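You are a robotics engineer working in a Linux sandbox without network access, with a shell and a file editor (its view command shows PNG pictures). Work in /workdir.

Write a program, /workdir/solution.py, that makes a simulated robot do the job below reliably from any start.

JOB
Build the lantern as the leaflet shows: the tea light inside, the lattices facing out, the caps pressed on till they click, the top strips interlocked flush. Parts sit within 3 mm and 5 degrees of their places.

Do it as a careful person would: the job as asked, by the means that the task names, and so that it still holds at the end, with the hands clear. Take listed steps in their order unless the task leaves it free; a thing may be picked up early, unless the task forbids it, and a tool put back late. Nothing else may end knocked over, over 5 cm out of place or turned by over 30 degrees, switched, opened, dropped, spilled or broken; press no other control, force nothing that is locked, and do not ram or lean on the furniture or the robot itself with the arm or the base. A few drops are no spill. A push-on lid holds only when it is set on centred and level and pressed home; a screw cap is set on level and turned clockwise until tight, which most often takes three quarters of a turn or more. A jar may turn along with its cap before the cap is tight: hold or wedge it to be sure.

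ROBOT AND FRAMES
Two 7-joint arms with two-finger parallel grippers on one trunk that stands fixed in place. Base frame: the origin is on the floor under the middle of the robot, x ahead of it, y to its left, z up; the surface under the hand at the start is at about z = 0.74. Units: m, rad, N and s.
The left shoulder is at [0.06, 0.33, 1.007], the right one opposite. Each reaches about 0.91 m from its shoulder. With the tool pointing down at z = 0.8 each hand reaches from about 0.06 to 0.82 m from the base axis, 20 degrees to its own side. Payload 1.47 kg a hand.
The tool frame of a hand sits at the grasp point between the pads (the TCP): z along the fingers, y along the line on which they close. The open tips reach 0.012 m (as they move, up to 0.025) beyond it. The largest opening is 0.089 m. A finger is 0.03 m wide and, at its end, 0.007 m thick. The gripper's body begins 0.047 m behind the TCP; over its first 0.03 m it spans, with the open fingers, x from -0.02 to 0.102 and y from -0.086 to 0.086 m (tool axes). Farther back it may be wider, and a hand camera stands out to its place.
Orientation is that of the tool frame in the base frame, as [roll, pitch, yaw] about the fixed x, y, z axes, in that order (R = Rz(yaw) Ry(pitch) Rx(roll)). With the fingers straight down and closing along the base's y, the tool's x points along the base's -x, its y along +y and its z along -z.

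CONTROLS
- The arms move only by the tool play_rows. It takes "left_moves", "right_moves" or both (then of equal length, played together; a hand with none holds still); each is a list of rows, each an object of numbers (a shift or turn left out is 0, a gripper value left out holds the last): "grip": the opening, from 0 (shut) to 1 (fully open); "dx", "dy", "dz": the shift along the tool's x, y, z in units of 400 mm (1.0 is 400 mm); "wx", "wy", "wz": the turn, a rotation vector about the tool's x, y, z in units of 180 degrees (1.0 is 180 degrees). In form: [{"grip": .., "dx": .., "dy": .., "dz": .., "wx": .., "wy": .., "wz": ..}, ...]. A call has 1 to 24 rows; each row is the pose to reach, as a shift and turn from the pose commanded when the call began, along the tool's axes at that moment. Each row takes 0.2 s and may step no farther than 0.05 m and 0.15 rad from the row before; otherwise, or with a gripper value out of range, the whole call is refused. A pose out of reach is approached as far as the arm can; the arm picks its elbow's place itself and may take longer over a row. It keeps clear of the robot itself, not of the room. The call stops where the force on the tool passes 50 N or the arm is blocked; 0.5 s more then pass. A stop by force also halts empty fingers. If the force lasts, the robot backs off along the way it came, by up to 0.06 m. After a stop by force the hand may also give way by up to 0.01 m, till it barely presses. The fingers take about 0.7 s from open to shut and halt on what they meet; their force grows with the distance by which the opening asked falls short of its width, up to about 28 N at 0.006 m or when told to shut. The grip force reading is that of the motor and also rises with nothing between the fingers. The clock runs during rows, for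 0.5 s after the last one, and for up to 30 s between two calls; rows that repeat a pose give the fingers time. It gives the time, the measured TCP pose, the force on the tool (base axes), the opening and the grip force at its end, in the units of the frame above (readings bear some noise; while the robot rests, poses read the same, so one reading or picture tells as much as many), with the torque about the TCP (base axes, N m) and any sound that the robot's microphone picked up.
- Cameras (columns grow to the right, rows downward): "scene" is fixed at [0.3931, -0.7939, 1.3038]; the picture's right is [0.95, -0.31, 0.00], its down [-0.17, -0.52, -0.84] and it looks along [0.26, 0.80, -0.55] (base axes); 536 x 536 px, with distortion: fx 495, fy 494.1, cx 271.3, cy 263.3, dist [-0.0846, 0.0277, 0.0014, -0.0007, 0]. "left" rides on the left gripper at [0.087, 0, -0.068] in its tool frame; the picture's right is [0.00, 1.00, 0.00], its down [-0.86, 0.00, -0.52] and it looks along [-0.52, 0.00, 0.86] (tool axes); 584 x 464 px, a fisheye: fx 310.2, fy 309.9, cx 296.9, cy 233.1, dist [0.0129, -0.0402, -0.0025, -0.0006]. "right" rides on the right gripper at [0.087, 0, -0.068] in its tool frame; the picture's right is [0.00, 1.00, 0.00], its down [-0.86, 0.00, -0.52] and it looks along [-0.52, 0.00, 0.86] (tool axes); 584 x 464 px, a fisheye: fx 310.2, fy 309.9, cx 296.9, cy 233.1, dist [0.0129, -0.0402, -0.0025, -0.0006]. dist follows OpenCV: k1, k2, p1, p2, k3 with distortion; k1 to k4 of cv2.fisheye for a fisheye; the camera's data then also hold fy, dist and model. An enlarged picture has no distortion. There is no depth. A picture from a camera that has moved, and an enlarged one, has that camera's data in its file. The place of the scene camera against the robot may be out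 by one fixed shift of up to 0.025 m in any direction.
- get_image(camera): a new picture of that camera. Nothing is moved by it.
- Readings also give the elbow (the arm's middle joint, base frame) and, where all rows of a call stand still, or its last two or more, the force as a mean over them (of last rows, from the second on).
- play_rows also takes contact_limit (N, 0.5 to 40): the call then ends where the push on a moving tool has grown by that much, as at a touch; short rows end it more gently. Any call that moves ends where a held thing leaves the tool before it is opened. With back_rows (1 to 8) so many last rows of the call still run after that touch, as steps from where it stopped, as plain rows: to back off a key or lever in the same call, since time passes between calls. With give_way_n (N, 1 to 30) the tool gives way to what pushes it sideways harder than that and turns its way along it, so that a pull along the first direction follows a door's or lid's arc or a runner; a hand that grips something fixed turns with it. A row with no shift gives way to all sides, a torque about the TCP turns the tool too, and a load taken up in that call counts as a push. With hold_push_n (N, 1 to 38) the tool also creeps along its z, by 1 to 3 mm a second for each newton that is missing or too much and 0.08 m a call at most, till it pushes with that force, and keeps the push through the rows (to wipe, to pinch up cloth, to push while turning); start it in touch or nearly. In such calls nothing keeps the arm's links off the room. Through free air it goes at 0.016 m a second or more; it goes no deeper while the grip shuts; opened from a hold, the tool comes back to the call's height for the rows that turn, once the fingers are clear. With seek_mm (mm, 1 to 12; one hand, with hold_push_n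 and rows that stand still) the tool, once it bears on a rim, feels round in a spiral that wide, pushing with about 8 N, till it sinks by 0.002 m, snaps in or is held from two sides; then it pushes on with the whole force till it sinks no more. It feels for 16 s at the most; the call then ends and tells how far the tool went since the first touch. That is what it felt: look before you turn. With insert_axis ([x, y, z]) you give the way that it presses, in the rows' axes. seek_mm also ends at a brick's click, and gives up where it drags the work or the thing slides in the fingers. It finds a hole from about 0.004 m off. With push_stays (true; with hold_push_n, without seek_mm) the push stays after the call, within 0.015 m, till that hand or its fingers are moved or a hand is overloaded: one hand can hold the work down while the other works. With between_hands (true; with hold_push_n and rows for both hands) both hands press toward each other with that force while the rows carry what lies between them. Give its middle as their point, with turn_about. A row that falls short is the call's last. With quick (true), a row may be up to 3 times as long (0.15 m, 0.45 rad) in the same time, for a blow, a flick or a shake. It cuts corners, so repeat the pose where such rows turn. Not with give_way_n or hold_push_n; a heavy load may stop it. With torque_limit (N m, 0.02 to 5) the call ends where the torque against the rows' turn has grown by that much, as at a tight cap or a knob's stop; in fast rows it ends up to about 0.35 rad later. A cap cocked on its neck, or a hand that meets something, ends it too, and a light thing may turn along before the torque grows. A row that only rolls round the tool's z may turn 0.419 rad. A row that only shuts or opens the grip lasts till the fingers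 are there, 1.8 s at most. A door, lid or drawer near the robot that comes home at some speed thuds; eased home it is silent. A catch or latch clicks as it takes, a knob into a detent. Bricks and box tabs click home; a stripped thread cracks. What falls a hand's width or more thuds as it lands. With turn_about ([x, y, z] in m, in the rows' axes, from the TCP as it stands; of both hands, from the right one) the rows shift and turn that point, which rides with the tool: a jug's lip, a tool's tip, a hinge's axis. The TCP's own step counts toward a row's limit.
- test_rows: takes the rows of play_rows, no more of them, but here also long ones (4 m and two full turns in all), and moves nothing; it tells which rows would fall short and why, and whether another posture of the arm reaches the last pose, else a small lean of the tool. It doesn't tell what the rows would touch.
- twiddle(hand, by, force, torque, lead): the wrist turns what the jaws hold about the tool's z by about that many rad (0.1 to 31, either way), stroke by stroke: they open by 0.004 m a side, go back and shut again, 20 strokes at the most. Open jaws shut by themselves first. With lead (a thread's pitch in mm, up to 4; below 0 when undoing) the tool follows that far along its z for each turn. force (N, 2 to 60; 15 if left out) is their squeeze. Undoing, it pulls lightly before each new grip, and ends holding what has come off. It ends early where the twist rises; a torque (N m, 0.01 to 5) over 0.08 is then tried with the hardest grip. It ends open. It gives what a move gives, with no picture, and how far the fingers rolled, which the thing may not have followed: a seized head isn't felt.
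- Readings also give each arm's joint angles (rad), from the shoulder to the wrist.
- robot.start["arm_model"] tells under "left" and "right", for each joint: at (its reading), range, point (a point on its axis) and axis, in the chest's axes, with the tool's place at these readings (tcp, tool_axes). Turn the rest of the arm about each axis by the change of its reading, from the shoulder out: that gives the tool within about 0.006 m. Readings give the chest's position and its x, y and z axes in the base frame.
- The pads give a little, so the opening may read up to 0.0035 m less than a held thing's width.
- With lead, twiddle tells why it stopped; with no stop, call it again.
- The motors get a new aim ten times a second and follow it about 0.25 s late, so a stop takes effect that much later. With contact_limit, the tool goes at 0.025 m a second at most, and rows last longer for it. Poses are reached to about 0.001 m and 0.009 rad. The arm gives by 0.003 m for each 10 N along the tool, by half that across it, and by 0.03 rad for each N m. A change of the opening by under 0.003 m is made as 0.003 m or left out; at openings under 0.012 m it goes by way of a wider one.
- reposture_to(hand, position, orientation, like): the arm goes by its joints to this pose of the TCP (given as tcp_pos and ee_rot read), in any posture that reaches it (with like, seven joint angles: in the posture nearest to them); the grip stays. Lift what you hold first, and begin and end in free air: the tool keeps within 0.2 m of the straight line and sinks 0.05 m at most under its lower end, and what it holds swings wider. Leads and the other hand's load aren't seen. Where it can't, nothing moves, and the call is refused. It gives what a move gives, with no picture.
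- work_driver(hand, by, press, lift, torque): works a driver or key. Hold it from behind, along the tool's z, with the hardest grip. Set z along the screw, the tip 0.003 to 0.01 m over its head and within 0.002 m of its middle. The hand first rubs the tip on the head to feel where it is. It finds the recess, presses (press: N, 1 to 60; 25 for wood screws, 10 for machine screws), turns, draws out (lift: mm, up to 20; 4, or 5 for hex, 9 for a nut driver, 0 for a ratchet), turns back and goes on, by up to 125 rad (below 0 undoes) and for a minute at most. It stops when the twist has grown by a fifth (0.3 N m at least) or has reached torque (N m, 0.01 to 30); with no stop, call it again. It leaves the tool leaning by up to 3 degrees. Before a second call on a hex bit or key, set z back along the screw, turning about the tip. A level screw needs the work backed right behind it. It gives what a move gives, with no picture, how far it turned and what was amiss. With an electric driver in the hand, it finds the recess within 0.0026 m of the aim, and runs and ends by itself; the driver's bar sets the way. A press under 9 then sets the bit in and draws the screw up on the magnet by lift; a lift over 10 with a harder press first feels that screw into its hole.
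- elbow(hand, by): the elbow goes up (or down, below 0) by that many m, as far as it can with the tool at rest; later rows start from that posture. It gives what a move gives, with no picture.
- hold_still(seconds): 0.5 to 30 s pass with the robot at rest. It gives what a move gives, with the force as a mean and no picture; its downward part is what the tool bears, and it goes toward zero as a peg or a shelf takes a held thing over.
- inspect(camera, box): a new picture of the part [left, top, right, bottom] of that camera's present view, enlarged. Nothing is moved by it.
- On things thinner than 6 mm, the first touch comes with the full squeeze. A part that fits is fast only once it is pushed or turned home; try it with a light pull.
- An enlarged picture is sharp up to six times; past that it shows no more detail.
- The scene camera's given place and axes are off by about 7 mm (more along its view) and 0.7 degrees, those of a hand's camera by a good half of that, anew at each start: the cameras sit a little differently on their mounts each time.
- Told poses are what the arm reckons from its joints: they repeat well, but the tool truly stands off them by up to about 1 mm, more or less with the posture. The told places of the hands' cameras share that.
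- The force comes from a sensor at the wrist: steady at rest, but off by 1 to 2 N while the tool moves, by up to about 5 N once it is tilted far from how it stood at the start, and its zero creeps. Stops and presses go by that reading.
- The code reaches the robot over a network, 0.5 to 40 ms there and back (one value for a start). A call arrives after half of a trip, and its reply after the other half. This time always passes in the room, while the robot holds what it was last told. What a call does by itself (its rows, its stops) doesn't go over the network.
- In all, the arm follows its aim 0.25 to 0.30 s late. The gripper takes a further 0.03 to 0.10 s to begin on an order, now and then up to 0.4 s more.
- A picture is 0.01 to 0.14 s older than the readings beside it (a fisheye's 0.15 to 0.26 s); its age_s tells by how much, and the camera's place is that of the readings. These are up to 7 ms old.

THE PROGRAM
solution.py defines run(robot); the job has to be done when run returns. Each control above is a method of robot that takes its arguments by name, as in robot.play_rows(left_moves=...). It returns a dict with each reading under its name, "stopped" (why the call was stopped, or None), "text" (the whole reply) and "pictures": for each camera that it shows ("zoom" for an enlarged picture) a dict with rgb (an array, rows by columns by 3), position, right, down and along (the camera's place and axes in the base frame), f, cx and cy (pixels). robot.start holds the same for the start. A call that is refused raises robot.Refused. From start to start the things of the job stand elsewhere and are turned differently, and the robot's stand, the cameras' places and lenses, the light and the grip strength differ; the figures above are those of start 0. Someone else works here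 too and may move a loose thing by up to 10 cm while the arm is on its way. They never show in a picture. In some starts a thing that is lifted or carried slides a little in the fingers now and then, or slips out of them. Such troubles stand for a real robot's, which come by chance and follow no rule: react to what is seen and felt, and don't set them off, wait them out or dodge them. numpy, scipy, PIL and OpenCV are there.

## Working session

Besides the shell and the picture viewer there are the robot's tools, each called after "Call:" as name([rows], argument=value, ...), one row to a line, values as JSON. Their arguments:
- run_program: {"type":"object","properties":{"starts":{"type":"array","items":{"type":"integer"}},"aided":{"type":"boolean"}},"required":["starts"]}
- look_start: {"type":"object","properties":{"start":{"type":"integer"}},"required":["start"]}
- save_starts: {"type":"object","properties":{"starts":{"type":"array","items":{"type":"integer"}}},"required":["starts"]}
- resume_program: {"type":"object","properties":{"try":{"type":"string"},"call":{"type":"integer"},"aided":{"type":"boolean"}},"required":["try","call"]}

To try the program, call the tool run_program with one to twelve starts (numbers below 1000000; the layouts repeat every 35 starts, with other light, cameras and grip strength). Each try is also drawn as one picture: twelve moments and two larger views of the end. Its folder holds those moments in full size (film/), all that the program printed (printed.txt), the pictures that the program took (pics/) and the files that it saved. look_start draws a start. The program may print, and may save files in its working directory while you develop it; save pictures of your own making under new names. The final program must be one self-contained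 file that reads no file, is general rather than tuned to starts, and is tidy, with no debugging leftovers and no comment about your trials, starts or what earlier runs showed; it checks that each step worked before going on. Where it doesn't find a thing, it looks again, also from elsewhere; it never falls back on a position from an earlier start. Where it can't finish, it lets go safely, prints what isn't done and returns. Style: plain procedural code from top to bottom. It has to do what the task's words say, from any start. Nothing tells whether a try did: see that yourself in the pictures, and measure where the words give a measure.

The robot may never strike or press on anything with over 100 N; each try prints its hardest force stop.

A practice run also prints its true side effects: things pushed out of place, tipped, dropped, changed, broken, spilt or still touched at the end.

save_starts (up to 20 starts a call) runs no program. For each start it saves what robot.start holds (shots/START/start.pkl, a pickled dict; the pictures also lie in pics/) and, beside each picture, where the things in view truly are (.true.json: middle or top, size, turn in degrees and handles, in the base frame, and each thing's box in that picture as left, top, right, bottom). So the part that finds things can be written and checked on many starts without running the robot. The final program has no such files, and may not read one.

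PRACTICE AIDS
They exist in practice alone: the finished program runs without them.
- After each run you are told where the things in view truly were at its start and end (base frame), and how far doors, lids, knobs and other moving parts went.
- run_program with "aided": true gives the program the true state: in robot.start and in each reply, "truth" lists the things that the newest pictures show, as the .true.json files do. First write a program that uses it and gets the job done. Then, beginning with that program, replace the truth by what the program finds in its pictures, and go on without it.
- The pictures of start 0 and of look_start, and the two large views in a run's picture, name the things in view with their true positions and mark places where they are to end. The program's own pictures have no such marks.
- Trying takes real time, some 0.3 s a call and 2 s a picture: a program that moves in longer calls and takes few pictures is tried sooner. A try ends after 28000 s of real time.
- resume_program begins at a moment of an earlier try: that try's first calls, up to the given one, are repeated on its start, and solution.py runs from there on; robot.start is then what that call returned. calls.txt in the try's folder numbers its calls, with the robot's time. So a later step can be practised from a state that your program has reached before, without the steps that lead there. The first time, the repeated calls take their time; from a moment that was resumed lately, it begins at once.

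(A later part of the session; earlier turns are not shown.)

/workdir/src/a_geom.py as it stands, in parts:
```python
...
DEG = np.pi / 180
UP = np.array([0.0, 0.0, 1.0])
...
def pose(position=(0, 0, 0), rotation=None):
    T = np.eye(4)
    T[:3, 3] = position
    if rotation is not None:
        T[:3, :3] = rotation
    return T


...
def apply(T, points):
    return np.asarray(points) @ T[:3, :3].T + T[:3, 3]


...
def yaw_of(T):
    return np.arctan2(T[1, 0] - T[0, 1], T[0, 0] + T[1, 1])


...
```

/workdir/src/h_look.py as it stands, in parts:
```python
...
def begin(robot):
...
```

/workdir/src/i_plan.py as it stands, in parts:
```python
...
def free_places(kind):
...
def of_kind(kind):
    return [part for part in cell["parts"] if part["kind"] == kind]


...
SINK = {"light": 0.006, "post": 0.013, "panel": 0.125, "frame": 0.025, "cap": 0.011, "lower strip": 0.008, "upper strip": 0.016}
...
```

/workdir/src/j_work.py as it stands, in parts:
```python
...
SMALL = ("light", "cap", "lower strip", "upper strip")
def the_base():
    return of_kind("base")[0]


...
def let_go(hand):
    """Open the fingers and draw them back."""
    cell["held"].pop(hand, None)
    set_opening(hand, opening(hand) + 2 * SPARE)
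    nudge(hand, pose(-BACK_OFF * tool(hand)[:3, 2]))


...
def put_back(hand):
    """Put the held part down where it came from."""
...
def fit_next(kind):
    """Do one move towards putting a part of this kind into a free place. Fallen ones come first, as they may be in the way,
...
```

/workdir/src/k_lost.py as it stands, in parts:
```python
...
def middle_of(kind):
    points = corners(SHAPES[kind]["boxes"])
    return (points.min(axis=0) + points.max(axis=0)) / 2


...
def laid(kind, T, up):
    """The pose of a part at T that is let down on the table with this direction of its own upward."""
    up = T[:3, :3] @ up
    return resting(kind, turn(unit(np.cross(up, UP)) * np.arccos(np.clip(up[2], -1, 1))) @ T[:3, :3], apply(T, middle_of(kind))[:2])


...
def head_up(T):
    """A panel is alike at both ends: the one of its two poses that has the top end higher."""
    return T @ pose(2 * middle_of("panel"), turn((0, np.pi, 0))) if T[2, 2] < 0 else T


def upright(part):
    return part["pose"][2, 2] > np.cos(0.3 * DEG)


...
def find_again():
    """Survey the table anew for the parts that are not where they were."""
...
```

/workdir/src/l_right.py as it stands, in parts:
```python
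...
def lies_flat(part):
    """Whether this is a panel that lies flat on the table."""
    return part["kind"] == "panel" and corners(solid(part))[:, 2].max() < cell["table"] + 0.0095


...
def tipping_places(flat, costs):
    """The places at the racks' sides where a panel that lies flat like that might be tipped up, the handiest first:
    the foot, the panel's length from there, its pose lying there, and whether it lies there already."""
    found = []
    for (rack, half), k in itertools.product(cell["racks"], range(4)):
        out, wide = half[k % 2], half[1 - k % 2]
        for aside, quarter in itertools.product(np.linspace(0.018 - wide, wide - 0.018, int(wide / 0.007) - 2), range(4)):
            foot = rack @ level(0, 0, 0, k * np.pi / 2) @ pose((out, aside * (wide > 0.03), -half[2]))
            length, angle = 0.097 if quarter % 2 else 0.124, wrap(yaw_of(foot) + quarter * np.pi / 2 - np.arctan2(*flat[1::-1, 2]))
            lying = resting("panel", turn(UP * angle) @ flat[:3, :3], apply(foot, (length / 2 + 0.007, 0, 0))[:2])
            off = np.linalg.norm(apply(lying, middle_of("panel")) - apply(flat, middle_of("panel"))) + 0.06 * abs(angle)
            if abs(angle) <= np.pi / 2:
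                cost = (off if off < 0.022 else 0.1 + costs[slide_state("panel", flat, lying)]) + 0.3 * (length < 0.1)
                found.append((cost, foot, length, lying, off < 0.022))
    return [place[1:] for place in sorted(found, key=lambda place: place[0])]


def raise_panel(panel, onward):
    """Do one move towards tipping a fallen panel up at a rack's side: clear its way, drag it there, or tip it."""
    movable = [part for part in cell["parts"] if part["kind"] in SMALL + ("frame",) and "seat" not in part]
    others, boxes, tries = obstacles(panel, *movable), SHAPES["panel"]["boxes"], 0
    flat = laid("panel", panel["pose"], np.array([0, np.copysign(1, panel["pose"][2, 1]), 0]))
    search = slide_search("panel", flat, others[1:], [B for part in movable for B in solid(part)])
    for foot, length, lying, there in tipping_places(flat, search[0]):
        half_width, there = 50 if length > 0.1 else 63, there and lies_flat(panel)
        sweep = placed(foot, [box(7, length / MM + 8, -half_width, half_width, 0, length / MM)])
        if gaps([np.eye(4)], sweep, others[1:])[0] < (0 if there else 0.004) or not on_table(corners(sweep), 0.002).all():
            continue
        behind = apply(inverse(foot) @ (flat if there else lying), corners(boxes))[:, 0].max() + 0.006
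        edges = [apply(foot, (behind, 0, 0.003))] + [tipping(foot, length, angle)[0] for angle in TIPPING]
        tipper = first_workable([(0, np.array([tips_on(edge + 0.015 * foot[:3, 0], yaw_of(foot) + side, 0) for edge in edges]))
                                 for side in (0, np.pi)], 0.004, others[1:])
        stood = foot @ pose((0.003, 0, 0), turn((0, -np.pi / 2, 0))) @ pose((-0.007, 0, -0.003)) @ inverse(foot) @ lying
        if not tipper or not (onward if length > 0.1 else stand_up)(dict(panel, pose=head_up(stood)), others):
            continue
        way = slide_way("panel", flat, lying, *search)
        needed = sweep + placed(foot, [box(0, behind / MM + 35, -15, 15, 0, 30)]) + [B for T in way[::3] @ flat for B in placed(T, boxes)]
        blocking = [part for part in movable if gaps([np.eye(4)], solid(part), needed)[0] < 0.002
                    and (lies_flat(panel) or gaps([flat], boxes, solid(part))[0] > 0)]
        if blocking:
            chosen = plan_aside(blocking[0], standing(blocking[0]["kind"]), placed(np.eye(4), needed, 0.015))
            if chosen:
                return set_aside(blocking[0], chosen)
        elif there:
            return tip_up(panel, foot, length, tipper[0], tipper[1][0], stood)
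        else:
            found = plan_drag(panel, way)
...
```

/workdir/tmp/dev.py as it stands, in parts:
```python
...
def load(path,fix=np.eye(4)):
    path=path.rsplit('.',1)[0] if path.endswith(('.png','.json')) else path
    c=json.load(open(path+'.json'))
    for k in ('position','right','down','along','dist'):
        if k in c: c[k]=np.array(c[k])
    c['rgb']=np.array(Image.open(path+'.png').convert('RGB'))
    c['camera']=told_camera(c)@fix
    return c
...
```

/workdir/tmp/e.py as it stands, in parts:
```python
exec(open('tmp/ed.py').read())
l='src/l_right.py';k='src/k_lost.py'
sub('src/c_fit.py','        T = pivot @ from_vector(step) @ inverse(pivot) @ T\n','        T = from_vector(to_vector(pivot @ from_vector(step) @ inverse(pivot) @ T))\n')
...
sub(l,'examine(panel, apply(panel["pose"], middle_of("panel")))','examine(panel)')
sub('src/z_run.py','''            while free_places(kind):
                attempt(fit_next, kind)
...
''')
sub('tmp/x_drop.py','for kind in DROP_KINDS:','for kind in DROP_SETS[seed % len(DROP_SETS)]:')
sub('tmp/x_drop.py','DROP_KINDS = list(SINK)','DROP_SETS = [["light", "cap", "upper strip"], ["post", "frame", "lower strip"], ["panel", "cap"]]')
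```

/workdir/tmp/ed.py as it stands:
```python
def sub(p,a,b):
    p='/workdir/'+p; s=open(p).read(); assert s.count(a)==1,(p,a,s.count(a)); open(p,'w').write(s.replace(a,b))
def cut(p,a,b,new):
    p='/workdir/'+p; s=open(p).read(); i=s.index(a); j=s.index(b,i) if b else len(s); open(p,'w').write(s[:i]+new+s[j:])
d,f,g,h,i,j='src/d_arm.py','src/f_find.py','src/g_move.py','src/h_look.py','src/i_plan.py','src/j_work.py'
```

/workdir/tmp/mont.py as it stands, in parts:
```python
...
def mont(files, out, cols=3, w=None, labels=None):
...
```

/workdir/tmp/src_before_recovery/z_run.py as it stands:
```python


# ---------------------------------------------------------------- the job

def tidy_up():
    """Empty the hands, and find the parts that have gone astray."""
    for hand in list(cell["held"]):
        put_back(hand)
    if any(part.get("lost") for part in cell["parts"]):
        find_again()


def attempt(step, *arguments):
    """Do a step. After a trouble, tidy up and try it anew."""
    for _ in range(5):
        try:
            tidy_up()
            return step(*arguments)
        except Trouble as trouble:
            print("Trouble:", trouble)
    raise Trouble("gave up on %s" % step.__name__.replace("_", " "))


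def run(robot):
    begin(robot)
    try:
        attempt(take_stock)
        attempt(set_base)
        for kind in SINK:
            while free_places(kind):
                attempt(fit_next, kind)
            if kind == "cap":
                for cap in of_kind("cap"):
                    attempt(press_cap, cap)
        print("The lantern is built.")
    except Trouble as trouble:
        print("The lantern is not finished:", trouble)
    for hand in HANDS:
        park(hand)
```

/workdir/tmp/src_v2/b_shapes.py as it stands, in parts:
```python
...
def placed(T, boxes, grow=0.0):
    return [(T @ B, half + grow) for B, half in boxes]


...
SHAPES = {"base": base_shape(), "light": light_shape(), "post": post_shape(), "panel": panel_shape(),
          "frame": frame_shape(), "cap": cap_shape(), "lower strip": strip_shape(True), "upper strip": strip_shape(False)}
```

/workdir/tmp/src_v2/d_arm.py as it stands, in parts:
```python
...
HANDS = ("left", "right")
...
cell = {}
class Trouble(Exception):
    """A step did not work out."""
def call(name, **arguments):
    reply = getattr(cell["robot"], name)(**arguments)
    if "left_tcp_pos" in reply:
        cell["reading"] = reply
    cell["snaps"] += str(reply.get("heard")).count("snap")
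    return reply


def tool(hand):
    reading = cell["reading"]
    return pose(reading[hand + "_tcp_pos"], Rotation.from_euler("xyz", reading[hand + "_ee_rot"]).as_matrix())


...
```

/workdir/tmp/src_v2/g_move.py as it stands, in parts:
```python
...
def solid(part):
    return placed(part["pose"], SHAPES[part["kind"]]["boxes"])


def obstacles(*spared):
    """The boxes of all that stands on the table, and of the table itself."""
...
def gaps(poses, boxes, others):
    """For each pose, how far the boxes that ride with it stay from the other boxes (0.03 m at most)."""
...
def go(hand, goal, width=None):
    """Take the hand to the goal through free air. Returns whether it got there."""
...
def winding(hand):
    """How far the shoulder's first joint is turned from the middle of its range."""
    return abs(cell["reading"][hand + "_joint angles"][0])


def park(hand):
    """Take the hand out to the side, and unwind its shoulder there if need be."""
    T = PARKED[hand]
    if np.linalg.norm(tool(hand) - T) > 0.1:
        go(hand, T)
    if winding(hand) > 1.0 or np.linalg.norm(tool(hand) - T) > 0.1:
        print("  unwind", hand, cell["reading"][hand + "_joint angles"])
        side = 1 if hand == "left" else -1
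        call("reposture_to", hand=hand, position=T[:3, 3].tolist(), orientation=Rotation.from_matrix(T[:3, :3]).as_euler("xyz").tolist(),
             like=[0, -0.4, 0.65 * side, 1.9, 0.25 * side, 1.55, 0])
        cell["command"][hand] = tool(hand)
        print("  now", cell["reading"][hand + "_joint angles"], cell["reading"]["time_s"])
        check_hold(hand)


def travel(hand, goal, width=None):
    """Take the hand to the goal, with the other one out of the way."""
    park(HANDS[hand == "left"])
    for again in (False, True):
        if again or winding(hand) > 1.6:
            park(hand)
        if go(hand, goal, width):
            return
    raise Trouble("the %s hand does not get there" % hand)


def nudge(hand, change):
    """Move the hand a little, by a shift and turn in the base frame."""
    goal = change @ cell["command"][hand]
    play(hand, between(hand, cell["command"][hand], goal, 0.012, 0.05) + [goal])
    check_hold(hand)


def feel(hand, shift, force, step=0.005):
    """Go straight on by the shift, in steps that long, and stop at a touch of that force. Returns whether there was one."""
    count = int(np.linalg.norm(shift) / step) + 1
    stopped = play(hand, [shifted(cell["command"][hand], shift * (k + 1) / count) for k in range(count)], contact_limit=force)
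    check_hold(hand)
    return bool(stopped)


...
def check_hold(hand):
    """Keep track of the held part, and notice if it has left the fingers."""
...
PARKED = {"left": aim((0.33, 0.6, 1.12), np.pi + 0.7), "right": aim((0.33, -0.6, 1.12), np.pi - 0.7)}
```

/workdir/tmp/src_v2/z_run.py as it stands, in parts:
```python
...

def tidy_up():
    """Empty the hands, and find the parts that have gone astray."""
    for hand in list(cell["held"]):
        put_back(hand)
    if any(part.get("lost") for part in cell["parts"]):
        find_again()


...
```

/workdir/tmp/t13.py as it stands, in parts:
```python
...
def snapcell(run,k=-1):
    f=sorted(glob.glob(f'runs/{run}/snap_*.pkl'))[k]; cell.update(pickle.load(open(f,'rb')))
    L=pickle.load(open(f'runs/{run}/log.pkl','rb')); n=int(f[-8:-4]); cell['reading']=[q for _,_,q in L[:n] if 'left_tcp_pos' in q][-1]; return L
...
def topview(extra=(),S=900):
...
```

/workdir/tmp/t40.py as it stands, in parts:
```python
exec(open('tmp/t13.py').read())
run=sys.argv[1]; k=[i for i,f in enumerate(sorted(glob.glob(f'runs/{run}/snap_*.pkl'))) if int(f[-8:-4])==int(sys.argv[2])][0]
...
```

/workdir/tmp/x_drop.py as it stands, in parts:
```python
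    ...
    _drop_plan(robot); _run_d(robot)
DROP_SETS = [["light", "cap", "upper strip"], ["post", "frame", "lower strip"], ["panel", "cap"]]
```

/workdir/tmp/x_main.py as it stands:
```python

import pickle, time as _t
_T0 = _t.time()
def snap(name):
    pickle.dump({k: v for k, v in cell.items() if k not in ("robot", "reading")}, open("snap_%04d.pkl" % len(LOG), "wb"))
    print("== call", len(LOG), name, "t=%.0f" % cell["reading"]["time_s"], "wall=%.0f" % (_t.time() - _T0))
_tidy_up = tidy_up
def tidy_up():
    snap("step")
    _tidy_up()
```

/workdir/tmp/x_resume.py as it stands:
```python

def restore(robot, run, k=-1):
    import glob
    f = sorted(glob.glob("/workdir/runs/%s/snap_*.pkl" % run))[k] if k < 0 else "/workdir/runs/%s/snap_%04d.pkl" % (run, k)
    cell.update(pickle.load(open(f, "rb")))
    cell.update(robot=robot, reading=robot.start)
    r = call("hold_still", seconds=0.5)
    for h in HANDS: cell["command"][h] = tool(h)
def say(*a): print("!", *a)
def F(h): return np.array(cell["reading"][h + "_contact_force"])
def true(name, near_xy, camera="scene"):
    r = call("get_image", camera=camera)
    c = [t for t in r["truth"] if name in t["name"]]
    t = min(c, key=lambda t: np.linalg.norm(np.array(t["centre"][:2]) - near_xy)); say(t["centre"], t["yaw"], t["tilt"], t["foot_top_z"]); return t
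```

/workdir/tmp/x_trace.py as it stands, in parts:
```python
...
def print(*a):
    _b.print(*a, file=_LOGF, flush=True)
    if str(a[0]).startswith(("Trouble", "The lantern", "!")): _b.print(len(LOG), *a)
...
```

```bash
cd /workdir; python3 - <<'E'
exec(open('tmp/ed.py').read())
sub(d,'''    reply = getattr(cell["robot"], name)(**arguments)
''','''    try:
        reply = getattr(cell["robot"], name)(**arguments)
    except cell["robot"].Refused as refusal:
        raise Trouble("%s was refused: %s" % (name, refusal))
''')
cut(g,'def park(','def travel(','''def park(hand):
    """Take the hand out to the side, and unwind its shoulder there if need be: at once, or else bit by bit."""
    T, side = PARKED[hand], 1 if hand == "left" else -1
    if np.linalg.norm(tool(hand) - T) > 0.1:
        go(hand, T)
    relaxed, share = np.array([0, -0.4, 0.65 * side, 1.9, 0.25 * side, 1.55, 0]), 1.0
    for _ in range(6):
        if winding(hand) < 1.0 and np.linalg.norm(tool(hand) - T) < 0.1:
            break
        angles = np.array(cell["reading"][hand + "_joint angles"])
        print("  unwind", hand, angles, share)
        try:
            call("reposture_to", hand=hand, position=T[:3, 3].tolist(), orientation=Rotation.from_matrix(T[:3, :3]).as_euler("xyz").tolist(),
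                 like=(angles + share * (relaxed - angles)).tolist())
            cell["command"][hand], share = tool(hand), 1.0
        except Trouble:
            share /= 2
        check_hold(hand)


''')
cut('src/z_run.py','def tidy_up(',None,'''def empty_hand(hand):
    """Put the held part back; where there is no way there, lower it onto whatever is below."""
    part = cell["held"][hand]
    try:
        put_back(hand)
    except Trouble:
        if hand in cell["held"]:
            feel(hand, -UP * (tool(hand)[2, 3] - cell["table"]), 4)
            let_go(hand)
        part["lost"] = True


def tidy_up():
    """Empty the hands, and find the parts that have gone astray."""
    for hand in list(cell["held"]):
        empty_hand(hand)
    if any(part.get("lost") for part in cell["parts"]):
        find_again()


def attempt(step, *arguments):
    """Do a step. After a trouble, tidy up and try it anew."""
    for _ in range(5):
        try:
            tidy_up()
            return step(*arguments)
        except Trouble as trouble:
            print("Trouble:", trouble)
    raise Trouble("gave up on %s" % step.__name__.replace("_", " "))


def build():
    attempt(take_stock)
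    attempt(set_base)
    for kind in SINK:
        for _ in range(25):
            if free_places(kind):
                attempt(fit_next, kind)
        if free_places(kind):
            raise Trouble("not every %s got to its place" % kind)
        if kind == "cap":
            for cap in of_kind("cap"):
                attempt(press_cap, cap)


def withdraw(hand):
    """Leave the hand empty and well clear of the table."""
    try:
        if hand in cell["held"]:
            empty_hand(hand)
        park(hand)
    except Trouble as trouble:
        print("Trouble:", trouble)
        nudge(hand, pose(UP * max(0.0, 1.05 - tool(hand)[2, 3])))


def run(robot):
    begin(robot)
    try:
        build()
        print("The lantern is built.")
    except Trouble as trouble:
        print("The lantern is not finished:", trouble)
        print("Not fitted:", ", ".join(kind for kind in SINK if free_places(kind)) or "nothing")
        print("Caps not pressed home:", 4 - sum(cap.get("clicked", False) for cap in of_kind("cap")))
    for hand in HANDS:
        withdraw(hand)
''')
sub('tmp/x_resume.py','    cell.update(robot=robot, reading=robot.start)','    cell.update(robot=robot, reading=robot.start); cell.setdefault("backdrop", cell.get("colours"))')
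sub('tmp/t13.py',"cell.update(pickle.load(open(f,'rb')))","cell.pop('backdrop',0); cell.update(pickle.load(open(f,'rb'))); cell.setdefault('backdrop',cell.get('colours'))")
E
cat > tmp/t32.py <<'E'
exec(open('tmp/t13.py').read())
VIS=[]
def set_aside(part,ch):
    print('ASIDE',part['kind'],ch['hand'],ch['spot'][:3,3],ch['spot'][2,:3],'cost %.2f'%ch['grasp']['cost'],'pick z',(part['pose']@ch['grasp']['closing'])[2,2].round(2),'put z',(ch['spot']@ch['grasp']['pose'])[2,2].round(2)); part['pose']=ch['spot']
    VIS.extend((B,(255,255,0)) for B in solid(part))
def drag(part,way,hand,poses,width):
    T=way[-1]@part['pose']; print('DRAG',hand,width,len(way),apply(T,middle_of(part['kind']))[:2],round(yaw_of(way[-1])/DEG),'lean',poses[0][2,2].round(2))
    for M in way[::6]: VIS.extend((B,(120,60,60)) for B in placed(M@part['pose'],SHAPES[part['kind']]['boxes']))
    if part['kind']=='panel':
        F=laid('panel',T,np.array([0,np.copysign(1,T[2,1]),0]))
        if gaps([F],SHAPES['panel']['boxes'],obstacles(part)[1:])[0]>-0.003: T=F
    part['pose']=T
def tip_up(panel,foot,length,hand,start,stood): print('TIP',hand,foot[:2,3],length); panel['pose']=head_up(stood); VIS.extend((B,(0,255,255)) for B in solid(panel))
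def examine(*a): pass
def fit_part(part,hand,grasp,name,seat): print('DIRECT',hand,round(grasp['cost'],2),'fallen' if part is PART else ''); part.update(seat=seat,place=name,pose=the_base()['pose']@seat)
def simulate():
    VIS.clear(); VIS.extend((B,(255,0,0)) for B in solid(PART)); kind=PART['kind']
    for n in range(14):
        t=time.time()
        try: fit_next(kind)
        except Trouble as e: print('Trouble',e); break
        if time.time()-t>8: print('   t',round(time.time()-t,1))
        if 'seat' in PART: break
    return topview(VIS,520)
def fallen(spec):
    if ':' not in spec:
        cell.update(pickle.load(open(f'tmp/fallen_{spec}.pkl','rb'))); cell.setdefault('reading',None)
    else:
        run,n=spec.split(':'); snapcell(run,[i for i,f in enumerate(sorted(glob.glob(f'runs/{run}/snap_*.pkl'))) if int(f[-8:-4])==int(n)][0])
    return [p for p in cell['parts'] if p.get('lost') is False and 'seat' not in p and not upright(p)][0]
if __name__=='__main__':
  ims=[]
  for spec in sys.argv[1:]:
    PART=fallen(spec); print('==',spec,PART['kind'],PART['pose'][2,:3]); ims.append(simulate())
  mont(ims,'tmp/m.png',3)
E
timeout 570 python3 tmp/t32.py 019_start79 024_start38:207 024_start40:239 024_start48:215 024_start50:228 024_start51:261 2>&1 | tail -70
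```

```text
== 019_start79 panel [0.06 0.98 0.17]
DIRECT left -0.0 
DIRECT left -0.0 
DRAG left 0.07 31 [0.53 0.36] 76 lean -1.0
DRAG left 0.07 2 [0.53 0.36] 0 lean -1.0
DRAG left 0.07 2 [0.53 0.36] 0 lean -1.0
DRAG left 0.07 2 [0.53 0.36] 0 lean -1.0
DRAG left 0.07 2 [0.53 0.36] 0 lean -1.0
DRAG left 0.07 2 [0.53 0.36] 0 lean -1.0
DRAG left 0.07 2 [0.53 0.36] 0 lean -1.0
DRAG left 0.07 2 [0.53 0.36] 0 lean -1.0
DRAG left 0.07 2 [0.53 0.36] 0 lean -1.0
DRAG left 0.07 2 [0.53 0.36] 0 lean -1.0
DRAG left 0.07 2 [0.53 0.36] 0 lean -1.0
DRAG left 0.07 2 [0.53 0.36] 0 lean -1.0
== 024_start38:207 panel [-0.01  0.55  0.84]
ASIDE panel left [ 0.38 -0.45  0.79] [-1. -0.  0.] cost 0.40 pick z -0.54 put z -0.77
ASIDE panel right [ 0.38 -0.01  0.74] [0. 0. 1.] cost 0.16 pick z -0.87 put z -0.5
DIRECT left -0.0 
DIRECT left -0.0 
DIRECT left -0.0 fallen
== 024_start40:239 panel [ 0. -1.  0.]
DIRECT left -0.0 
DIRECT left -0.0 
DRAG left 0.07 8 [0.74 0.06] 0 lean -0.96
DRAG left 0.07 17 [0.71 0.15] -12 lean -0.96
TIP left [0.71 0.22] 0.124
DIRECT left -0.0 fallen
== 024_start48:215 panel [-0.02 -0.98  0.19]
DIRECT left -0.0 
DIRECT left -0.0 
DIRECT left -0.0 
ASIDE frame left [0.46 0.47 0.74] [0. 0. 1.] cost -0.00 pick z -1.0 put z -1.0
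DRAG left 0.07 29 [0.63 0.45] 1 lean -1.0
TIP left [0.63 0.39] 0.097
ASIDE panel left [0.66 0.07 0.74] [0. 0. 1.] cost 0.24 pick z -0.87 put z -0.5
DIRECT left -0.0 fallen
== 024_start50:228 panel [0. 1. 0.]
DIRECT left -0.0 
DIRECT left -0.0 
DRAG right 0.07 26 [0.37 0.15] 90 lean -1.0
TIP right [0.37 0.22] 0.124
DIRECT left -0.0 fallen
== 024_start51:261 panel [-0. -1.  0.]
DIRECT left -0.0 
DRAG left 0.07 18 [0.63 0.5 ] -34 lean -1.0
DRAG left 0.07 2 [0.63 0.5 ] 0 lean -1.0
DRAG left 0.07 2 [0.63 0.5 ] 0 lean -1.0
DRAG left 0.07 2 [0.63 0.5 ] 0 lean -1.0
DRAG left 0.07 2 [0.63 0.5 ] 0 lean -1.0
DRAG left 0.07 2 [0.63 0.5 ] 0 lean -1.0
DRAG left 0.07 2 [0.63 0.5 ] 0 lean -1.0
DRAG left 0.07 2 [0.63 0.5 ] 0 lean -1.0
DRAG left 0.07 2 [0.63 0.5 ] 0 lean -1.0
DRAG left 0.07 2 [0.63 0.5 ] 0 lean -1.0
DRAG left 0.07 2 [0.63 0.5 ] 0 lean -1.0
DRAG left 0.07 2 [0.63 0.5 ] 0 lean -1.0
DRAG left 0.07 2 [0.63 0.5 ] 0 lean -1.0
```

View /workdir/tmp/m.png

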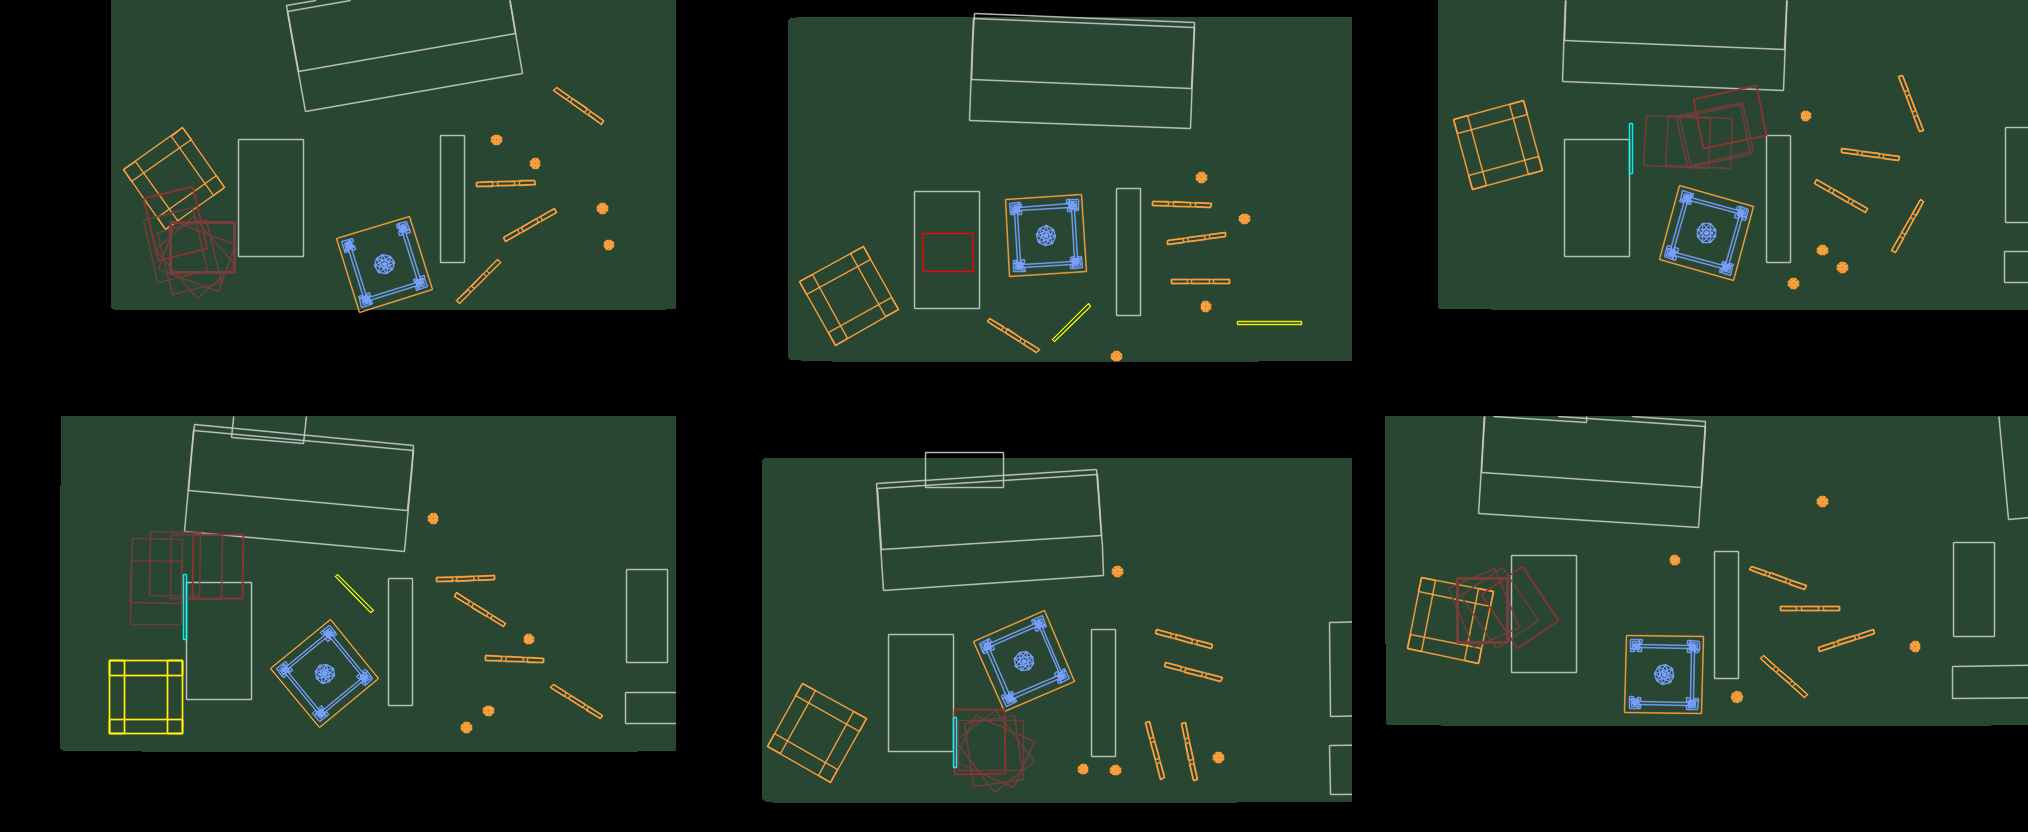

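```bash
cd /workdir; python3 - <<'E'
exec(open('tmp/ed.py').read())
l='src/l_right.py'
sub(l,'''    movable = [part for part in cell["parts"] if part["kind"] in SMALL + ("frame",) and "seat" not in part]
    others, boxes, tries = obstacles(panel, *movable), SHAPES["panel"]["boxes"], 0
    flat = laid("panel", panel["pose"], np.array([0, np.copysign(1, panel["pose"][2, 1]), 0]))
''','''    flat, boxes = laid("panel", panel["pose"], np.array([0, np.copysign(1, panel["pose"][2, 1]), 0])), SHAPES["panel"]["boxes"]
    movable = [part for part in cell["parts"] if part["kind"] in SMALL + ("frame",) and "seat" not in part
               and (lies_flat(panel) or gaps([flat], boxes, solid(part))[0] > 0)]
    others, tries = obstacles(panel, *movable), 0
''')
sub(l,'''needed)[0] < 0.002
                    and (lies_flat(panel) or gaps([flat], boxes, solid(part))[0] > 0)]''','''needed)[0] < 0.002]''')
sub('tmp/t32.py','topview(VIS,520)','topview(VIS,330)')
E
timeout 570 python3 tmp/t32.py 019_start79 024_start51:261 024_start55:604 020_start82 023_start115 023_start127 2>&1 | tail -50
```

```text
== 019_start79 panel [0.06 0.98 0.17]
DIRECT left -0.0 
DIRECT left -0.0 
DRAG left 0.07 36 [0.46 0.34] 75 lean -1.0
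ASIDE frame left [0.72 0.39 0.74] [0. 0. 1.] cost -0.00 pick z -1.0 put z -1.0
DRAG left 0.07 14 [0.53 0.36] 1 lean -1.0
TIP left [0.53 0.29] 0.124
DIRECT left -0.0 fallen
== 024_start51:261 panel [-0. -1.  0.]
DIRECT left -0.0 
DRAG left 0.07 36 [0.46 0.45] 45 lean -1.0
ASIDE frame left [0.7  0.15 0.74] [0. 0. 1.] cost -0.00 pick z -1.0 put z -1.0
DRAG left 0.07 30 [0.53 0.5 ] -79 lean -1.0
TIP left [0.53 0.44] 0.097
ASIDE panel left [ 0.46 -0.07  0.74] [0. 0. 1.] cost 0.15 pick z -0.87 put z -0.5
DIRECT left -0.0 fallen
== 024_start55:604 lower strip [0. 1. 0.]
ASIDE lower strip left [ 0.41 -0.06  0.8 ] [-1.  0.  0.] cost 0.53 pick z -0.64 put z -0.77
DIRECT right 0.52 fallen
== 020_start82 panel [ 0.62 -0.75 -0.25]
ASIDE panel left [ 0.38 -0.17  0.74] [0. 0. 1.] cost 0.18 pick z -0.98 put z -0.98
   t 27.8
ASIDE panel right [ 0.52 -0.31  0.79] [1. 0. 0.] cost 0.15 pick z -0.66 put z -0.87
ASIDE panel right [ 0.56 -0.13  0.74] [0. 0. 1.] cost 0.15 pick z -0.87 put z -0.5
DIRECT left -0.0 fallen
== 023_start115 post [-0.22  0.97 -0.12]
ASIDE post left [0.44 0.36 0.75] [0. 1. 0.] cost 0.35 pick z -0.97 put z -1.0
   t 13.2
ASIDE post right [ 0.44 -0.05  0.75] [0. 0. 1.] cost 0.13 pick z -0.87 put z -0.5
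DIRECT left -0.0 fallen
== 023_start127 light [ 0.41 -0.7   0.59]
ASIDE light left [0.44 0.19 0.76] [ 0. -1.  0.] cost 0.41 pick z -0.67 put z -0.95
   t 12.4
ASIDE light left [0.44 0.19 0.74] [0. 0. 1.] cost 0.42 pick z -0.77 put z -0.91
DIRECT right -0.0 fallen
```

```bash
cd /workdir; python3 - <<'E'
exec(open('tmp/ed.py').read())
sub('src/l_right.py','0.3 * (length < 0.1)','0.5 * (length < 0.1)')
cut('tmp/x_drop.py','DROP_SETS = ',None,'DROP_SETS = [["light", "panel", "upper strip"], ["post", "panel", "lower strip"], ["panel", "frame", "cap"]]\n')
E
bash tmp/build.sh tmp/x_main.py tmp/x_drop.py tmp/x_trace.py tmp/x_log.py
```

```text
(no output)
```

Call:
run_program(starts=[37,38,39,40,42,46,48,49,50,51,52,55])

```text
start 37: the program ran to its end; ended at 1199 s after 489 calls; force stops 0; side effects: lamp panel on the floor; picture: runs/029_start37/film.png
truly, at the start (base frame, m): 
truly, at the end (base frame, m): 
46 ! dropped light 3 10 [0.49 0.18 0.82]
46 Trouble: the light is not in the fingers
127 Trouble: the light is not in the fingers
290 ! dropped panel 5 18 [0.6  0.34 1.06]
290 Trouble: the panel is not in the fingers
488 Trouble: the fingers get no hold of the panel
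488 Trouble: the fingers get no hold of the panel
488 Trouble: the fingers get no hold of the panel
488 Trouble: the fingers get no hold of the panel
488 Trouble: the fingers get no hold of the panel
488 The lantern is not finished: gave up on fit next

start 38: the program ran to its end; ended at 1448 s after 682 calls; force stops 0; side effects: none; picture: runs/029_start38/film.png
truly, at the start (base frame, m): 
truly, at the end (base frame, m): lantern base middle [0.549, 0.04, 0.751], turned 94.0 degrees; battery tea light middle [0.549, 0.039, 0.776], turned -134.0 degrees; grooved post middle [0.601, 0.098, 0.83], turned -176.0 degrees; lattice panel middle [0.553, -0.015, 0.824], turned 4.0 degrees; notched strip middle [0.57, 0.041, 0.901], turned 94.0 degrees; grooved post middle [0.498, -0.019, 0.83], turned 4.0 degrees; lattice panel middle [0.546, 0.095, 0.824], turned -176.0 degrees; notched strip middle [0.528, 0.039, 0.901], turned -86.0 degrees; grooved post middle [0.607, -0.012, 0.83], turned 93.0 degrees; lattice panel middle [0.604, 0.043, 0.824], turned 94.0 degrees; notched strip middle [0.548, 0.061, 0.901], turned 3.0 degrees; grooved post middle [0.491, 0.091, 0.83], turned -86.0 degrees; lattice panel middle [0.494, 0.036, 0.824], turned -87.0 degrees; notched strip middle [0.551, 0.019, 0.901], turned -176.0 degrees; lantern top frame middle [0.549, 0.04, 0.894], turned 94.0 degrees; cherry cap middle [0.607, -0.012, 0.912], turned -165.0 degrees
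166 ! dropped panel 4 22 [0.55 0.22 1.06]
166 Trouble: the panel is not in the fingers
327 ! dropped frame 3 39 [0.48 0.45 0.96]
327 Trouble: the frame is not in the fingers
421 ! dropped cap 3 27 [ 0.58 -0.34  0.99]
421 Trouble: the cap is not in the fingers
681 The lantern is built.

start 39: the program ran to its end; ended at 2337 s after 1086 calls; force stops 0; side effects: none; picture: runs/029_start39/film.png
truly, at the start (base frame, m): 
truly, at the end (base frame, m): 
76 ! dropped light 5 20 [ 0.56 -0.07  0.97]
76 Trouble: the light is not in the fingers
285 ! dropped panel 6 20 [0.65 0.26 1.06]
285 Trouble: the panel is not in the fingers
339 Trouble: the panel did not come up as it should
1085 The lantern is not finished: not every panel got to its place

start 40: the program ran to its end; ended at 1990 s after 1080 calls; force stops 0; side effects: none; picture: runs/029_start40/film.png
truly, at the start (base frame, m): 
truly, at the end (base frame, m): lantern base middle [0.553, 0.071, 0.751], turned -105.0 degrees; battery tea light middle [0.553, 0.071, 0.776], turned -158.0 degrees; grooved post middle [0.62, 0.11, 0.83], turned 165.0 degrees; lattice panel middle [0.567, 0.124, 0.824], turned 165.0 degrees; notched strip middle [0.805, -0.323, 0.748], turned 20.0 degrees; grooved post middle [0.486, 0.032, 0.83], turned -15.0 degrees; lattice panel middle [0.538, 0.018, 0.824], turned -15.0 degrees; notched strip middle [0.566, -0.317, 0.748], turned -29.0 degrees; grooved post middle [0.592, 0.003, 0.83], turned 75.0 degrees; lattice panel middle [0.7, 0.153, 0.743], turned 180.0 degrees; notched strip middle [0.44, 0.211, 0.748], turned -90.0 degrees; grooved post middle [0.514, 0.138, 0.83], turned -104.0 degrees; lattice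 panel middle [0.5, 0.084, 0.824], turned -105.0 degrees; notched strip middle [0.462, -0.229, 0.748], turned 135.0 degrees; lantern top frame middle [0.722, 0.471, 0.747], turned 105.0 degrees; cherry cap middle [0.456, -0.098, 0.749], turned -133.0 degrees
186 ! dropped panel 10 20 [0.58 0.11 1.06]
186 Trouble: the panel is not in the fingers
1078 The lantern is not finished: not every panel got to its place

start 42: the program ran to its end; ended at 1858 s after 983 calls; force stops 1, the hardest at 50 N; side effects: none; picture: runs/029_start42/film.png
truly, at the start (base frame, m): 
truly, at the end (base frame, m): 
246 ! dropped panel 5 38 [0.53 0.31 1.06]
246 Trouble: the panel is not in the fingers
981 The lantern is not finished: not every panel got to its place

start 46: the program ran to its end; ended at 2124 s after 1270 calls; force stops 0; side effects: none; picture: runs/029_start46/film.png
truly, at the start (base frame, m): 
truly, at the end (base frame, m): 
121 ! dropped post 5 20 [0.48 0.05 1.07]
121 Trouble: the post is not in the fingers
238 ! dropped panel 4 17 [0.63 0.31 1.05]
238 Trouble: the panel is not in the fingers
1265 The lantern is not finished: not every panel got to its place

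start 48: the program ran to its end; ended at 1745 s after 1030 calls; force stops 0; side effects: none; picture: runs/029_start48/film.png
truly, at the start (base frame, m): 
truly, at the end (base frame, m): 
142 ! dropped panel 3 17 [0.66 0.33 1.06]
142 Trouble: the panel is not in the fingers
1029 The lantern is not finished: not every panel got to its place

start 49: the program ran to its end; ended at 2250 s after 1086 calls; force stops 2, the hardest at 50 N; side effects: none; picture: runs/029_start49/film.png
truly, at the start (base frame, m): 
truly, at the end (base frame, m): 
66 ! dropped light 3 18 [0.37 0.24 0.93]
66 Trouble: the light is not in the fingers
267 ! dropped panel 3 35 [0.43 0.28 1.06]
267 Trouble: the panel is not in the fingers
1085 The lantern is not finished: not every panel got to its place

start 50: the program did not end by itself; ended at 1079 s after 507 calls; force stops 0; side effects: none; picture: runs/029_start50/film.png
truly, at the start (base frame, m): 
truly, at the end (base frame, m): 
162 ! dropped panel 5 18 [0.5  0.24 1.03]
162 Trouble: the panel is not in the fingers
324 ! dropped frame 4 21 [0.42 0.53 0.99]
324 Trouble: the frame is not in the fingers
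457 ! dropped cap 5 18 [ 0.36 -0.08  0.99]
457 Trouble: the cap is not in the fingers

start 51: the program ran to its end; ended at 1528 s after 711 calls; force stops 0; side effects: none; picture: runs/029_start51/film.png
truly, at the start (base frame, m): 
truly, at the end (base frame, m): lantern base middle [0.502, 0.149, 0.751], turned -91.0 degrees; battery tea light middle [0.502, 0.148, 0.776], turned -38.0 degrees; grooved post middle [0.448, 0.205, 0.83], turned -91.0 degrees; lattice panel middle [0.504, 0.203, 0.824], turned 179.0 degrees; notched strip middle [0.501, 0.128, 0.901], turned 179.0 degrees; grooved post middle [0.558, 0.202, 0.83], turned 179.0 degrees; lattice panel middle [0.501, 0.094, 0.824], turned -1.0 degrees; notched strip middle [0.502, 0.17, 0.901], turned -1.0 degrees; grooved post middle [0.445, 0.095, 0.83], turned -1.0 degrees; lattice panel middle [0.447, 0.15, 0.824], turned -91.0 degrees; notched strip middle [0.523, 0.149, 0.901], turned -92.0 degrees; grooved post middle [0.556, 0.092, 0.83], turned 88.0 degrees; lattice panel middle [0.557, 0.147, 0.824], turned 89.0 degrees; notched strip middle [0.481, 0.15, 0.901], turned -91.0 degrees; lantern top frame middle [0.502, 0.149, 0.894], turned -1.0 degrees; cherry cap middle [0.448, 0.205, 0.911], turned 29.0 degrees
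209 ! dropped panel 3 22 [0.59 0.38 1.06]
209 Trouble: the panel is not in the fingers
310 ! dropped frame 6 22 [0.57 0.45 0.99]
310 Trouble: the frame is not in the fingers
385 ! dropped cap 3 34 [ 0.83 -0.16  0.97]
385 Trouble: the cap is not in the fingers
710 The lantern is built.

start 52: the program ran to its end; ended at 1841 s after 1012 calls; force stops 0; side effects: none; picture: runs/029_start52/film.png
truly, at the start (base frame, m): 
truly, at the end (base frame, m): lantern base middle [0.459, 0.18, 0.751], turned 82.0 degrees; battery tea light middle [0.46, 0.18, 0.776], turned 161.0 degrees; grooved post middle [0.412, 0.242, 0.83], turned -98.0 degrees; lattice panel middle [0.466, 0.235, 0.824], turned 172.0 degrees; notched strip middle [0.586, -0.313, 0.748], turned -121.0 degrees; grooved post middle [0.521, 0.227, 0.83], turned 172.0 degrees; lattice panel middle [0.451, 0.126, 0.824], turned -8.0 degrees; notched strip middle [0.427, -0.18, 0.744], turned -146.0 degrees; grooved post middle [0.397, 0.133, 0.83], turned -8.0 degrees; lattice panel middle [0.404, 0.188, 0.824], turned -97.0 degrees; notched strip middle [0.523, -0.082, 0.744], turned -85.0 degrees; grooved post middle [0.506, 0.118, 0.83], turned 83.0 degrees; lattice panel middle [0.664, 0.241, 0.743], turned -43.0 degrees; notched strip middle [0.686, -0.066, 0.748], turned -75.0 degrees; lantern top frame middle [0.65, 0.564, 0.747], turned -27.0 degrees; cherry cap middle [0.578, -0.207, 0.749], turned 127.0 degrees
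82 ! dropped light 4 19 [ 0.43 -0.05  0.97]
82 Trouble: the light is not in the fingers
258 ! dropped panel 5 17 [0.59 0.33 1.06]
258 Trouble: the panel is not in the fingers
1011 The lantern is not finished: not every panel got to its place

start 55: the program ran to its end; ended at 1915 s after 932 calls; force stops 0; side effects: none; picture: runs/029_start55/film.png
truly, at the start (base frame, m): 
truly, at the end (base frame, m): lantern base middle [0.498, 0.164, 0.751], turned -5.0 degrees; battery tea light middle [0.498, 0.164, 0.776], turned -122.0 degrees; grooved post middle [0.448, 0.224, 0.83], turned -95.0 degrees; lattice panel middle [0.473, 0.516, 0.743], turned -164.0 degrees; notched strip middle [0.494, -0.233, 0.748], turned 6.0 degrees; grooved post middle [0.558, 0.213, 0.83], turned 175.0 degrees; lattice panel middle [0.503, 0.218, 0.824], turned 175.0 degrees; notched strip middle [0.483, -0.096, 0.748], turned -106.0 degrees; grooved post middle [0.438, 0.114, 0.83], turned -5.0 degrees; lattice panel middle [0.492, 0.109, 0.824], turned -5.0 degrees; notched strip middle [0.565, -0.08, 0.748], turned -94.0 degrees; grooved post middle [0.548, 0.104, 0.83], turned 85.0 degrees; lattice panel middle [0.443, 0.169, 0.824], turned -95.0 degrees; notched strip middle [0.767, -0.064, 0.748], turned -66.0 degrees; lantern top frame middle [0.699, 0.552, 0.747], turned 0.0 degrees; cherry cap middle [0.684, -0.295, 0.749], turned -156.0 degrees
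121 ! dropped post 6 26 [0.54 0.07 1.07]
121 Trouble: the post is not in the fingers
314 ! dropped panel 5 36 [0.49 0.36 1.06]
314 Trouble: the panel is not in the fingers
931 The lantern is not finished: not every panel got to its place
```

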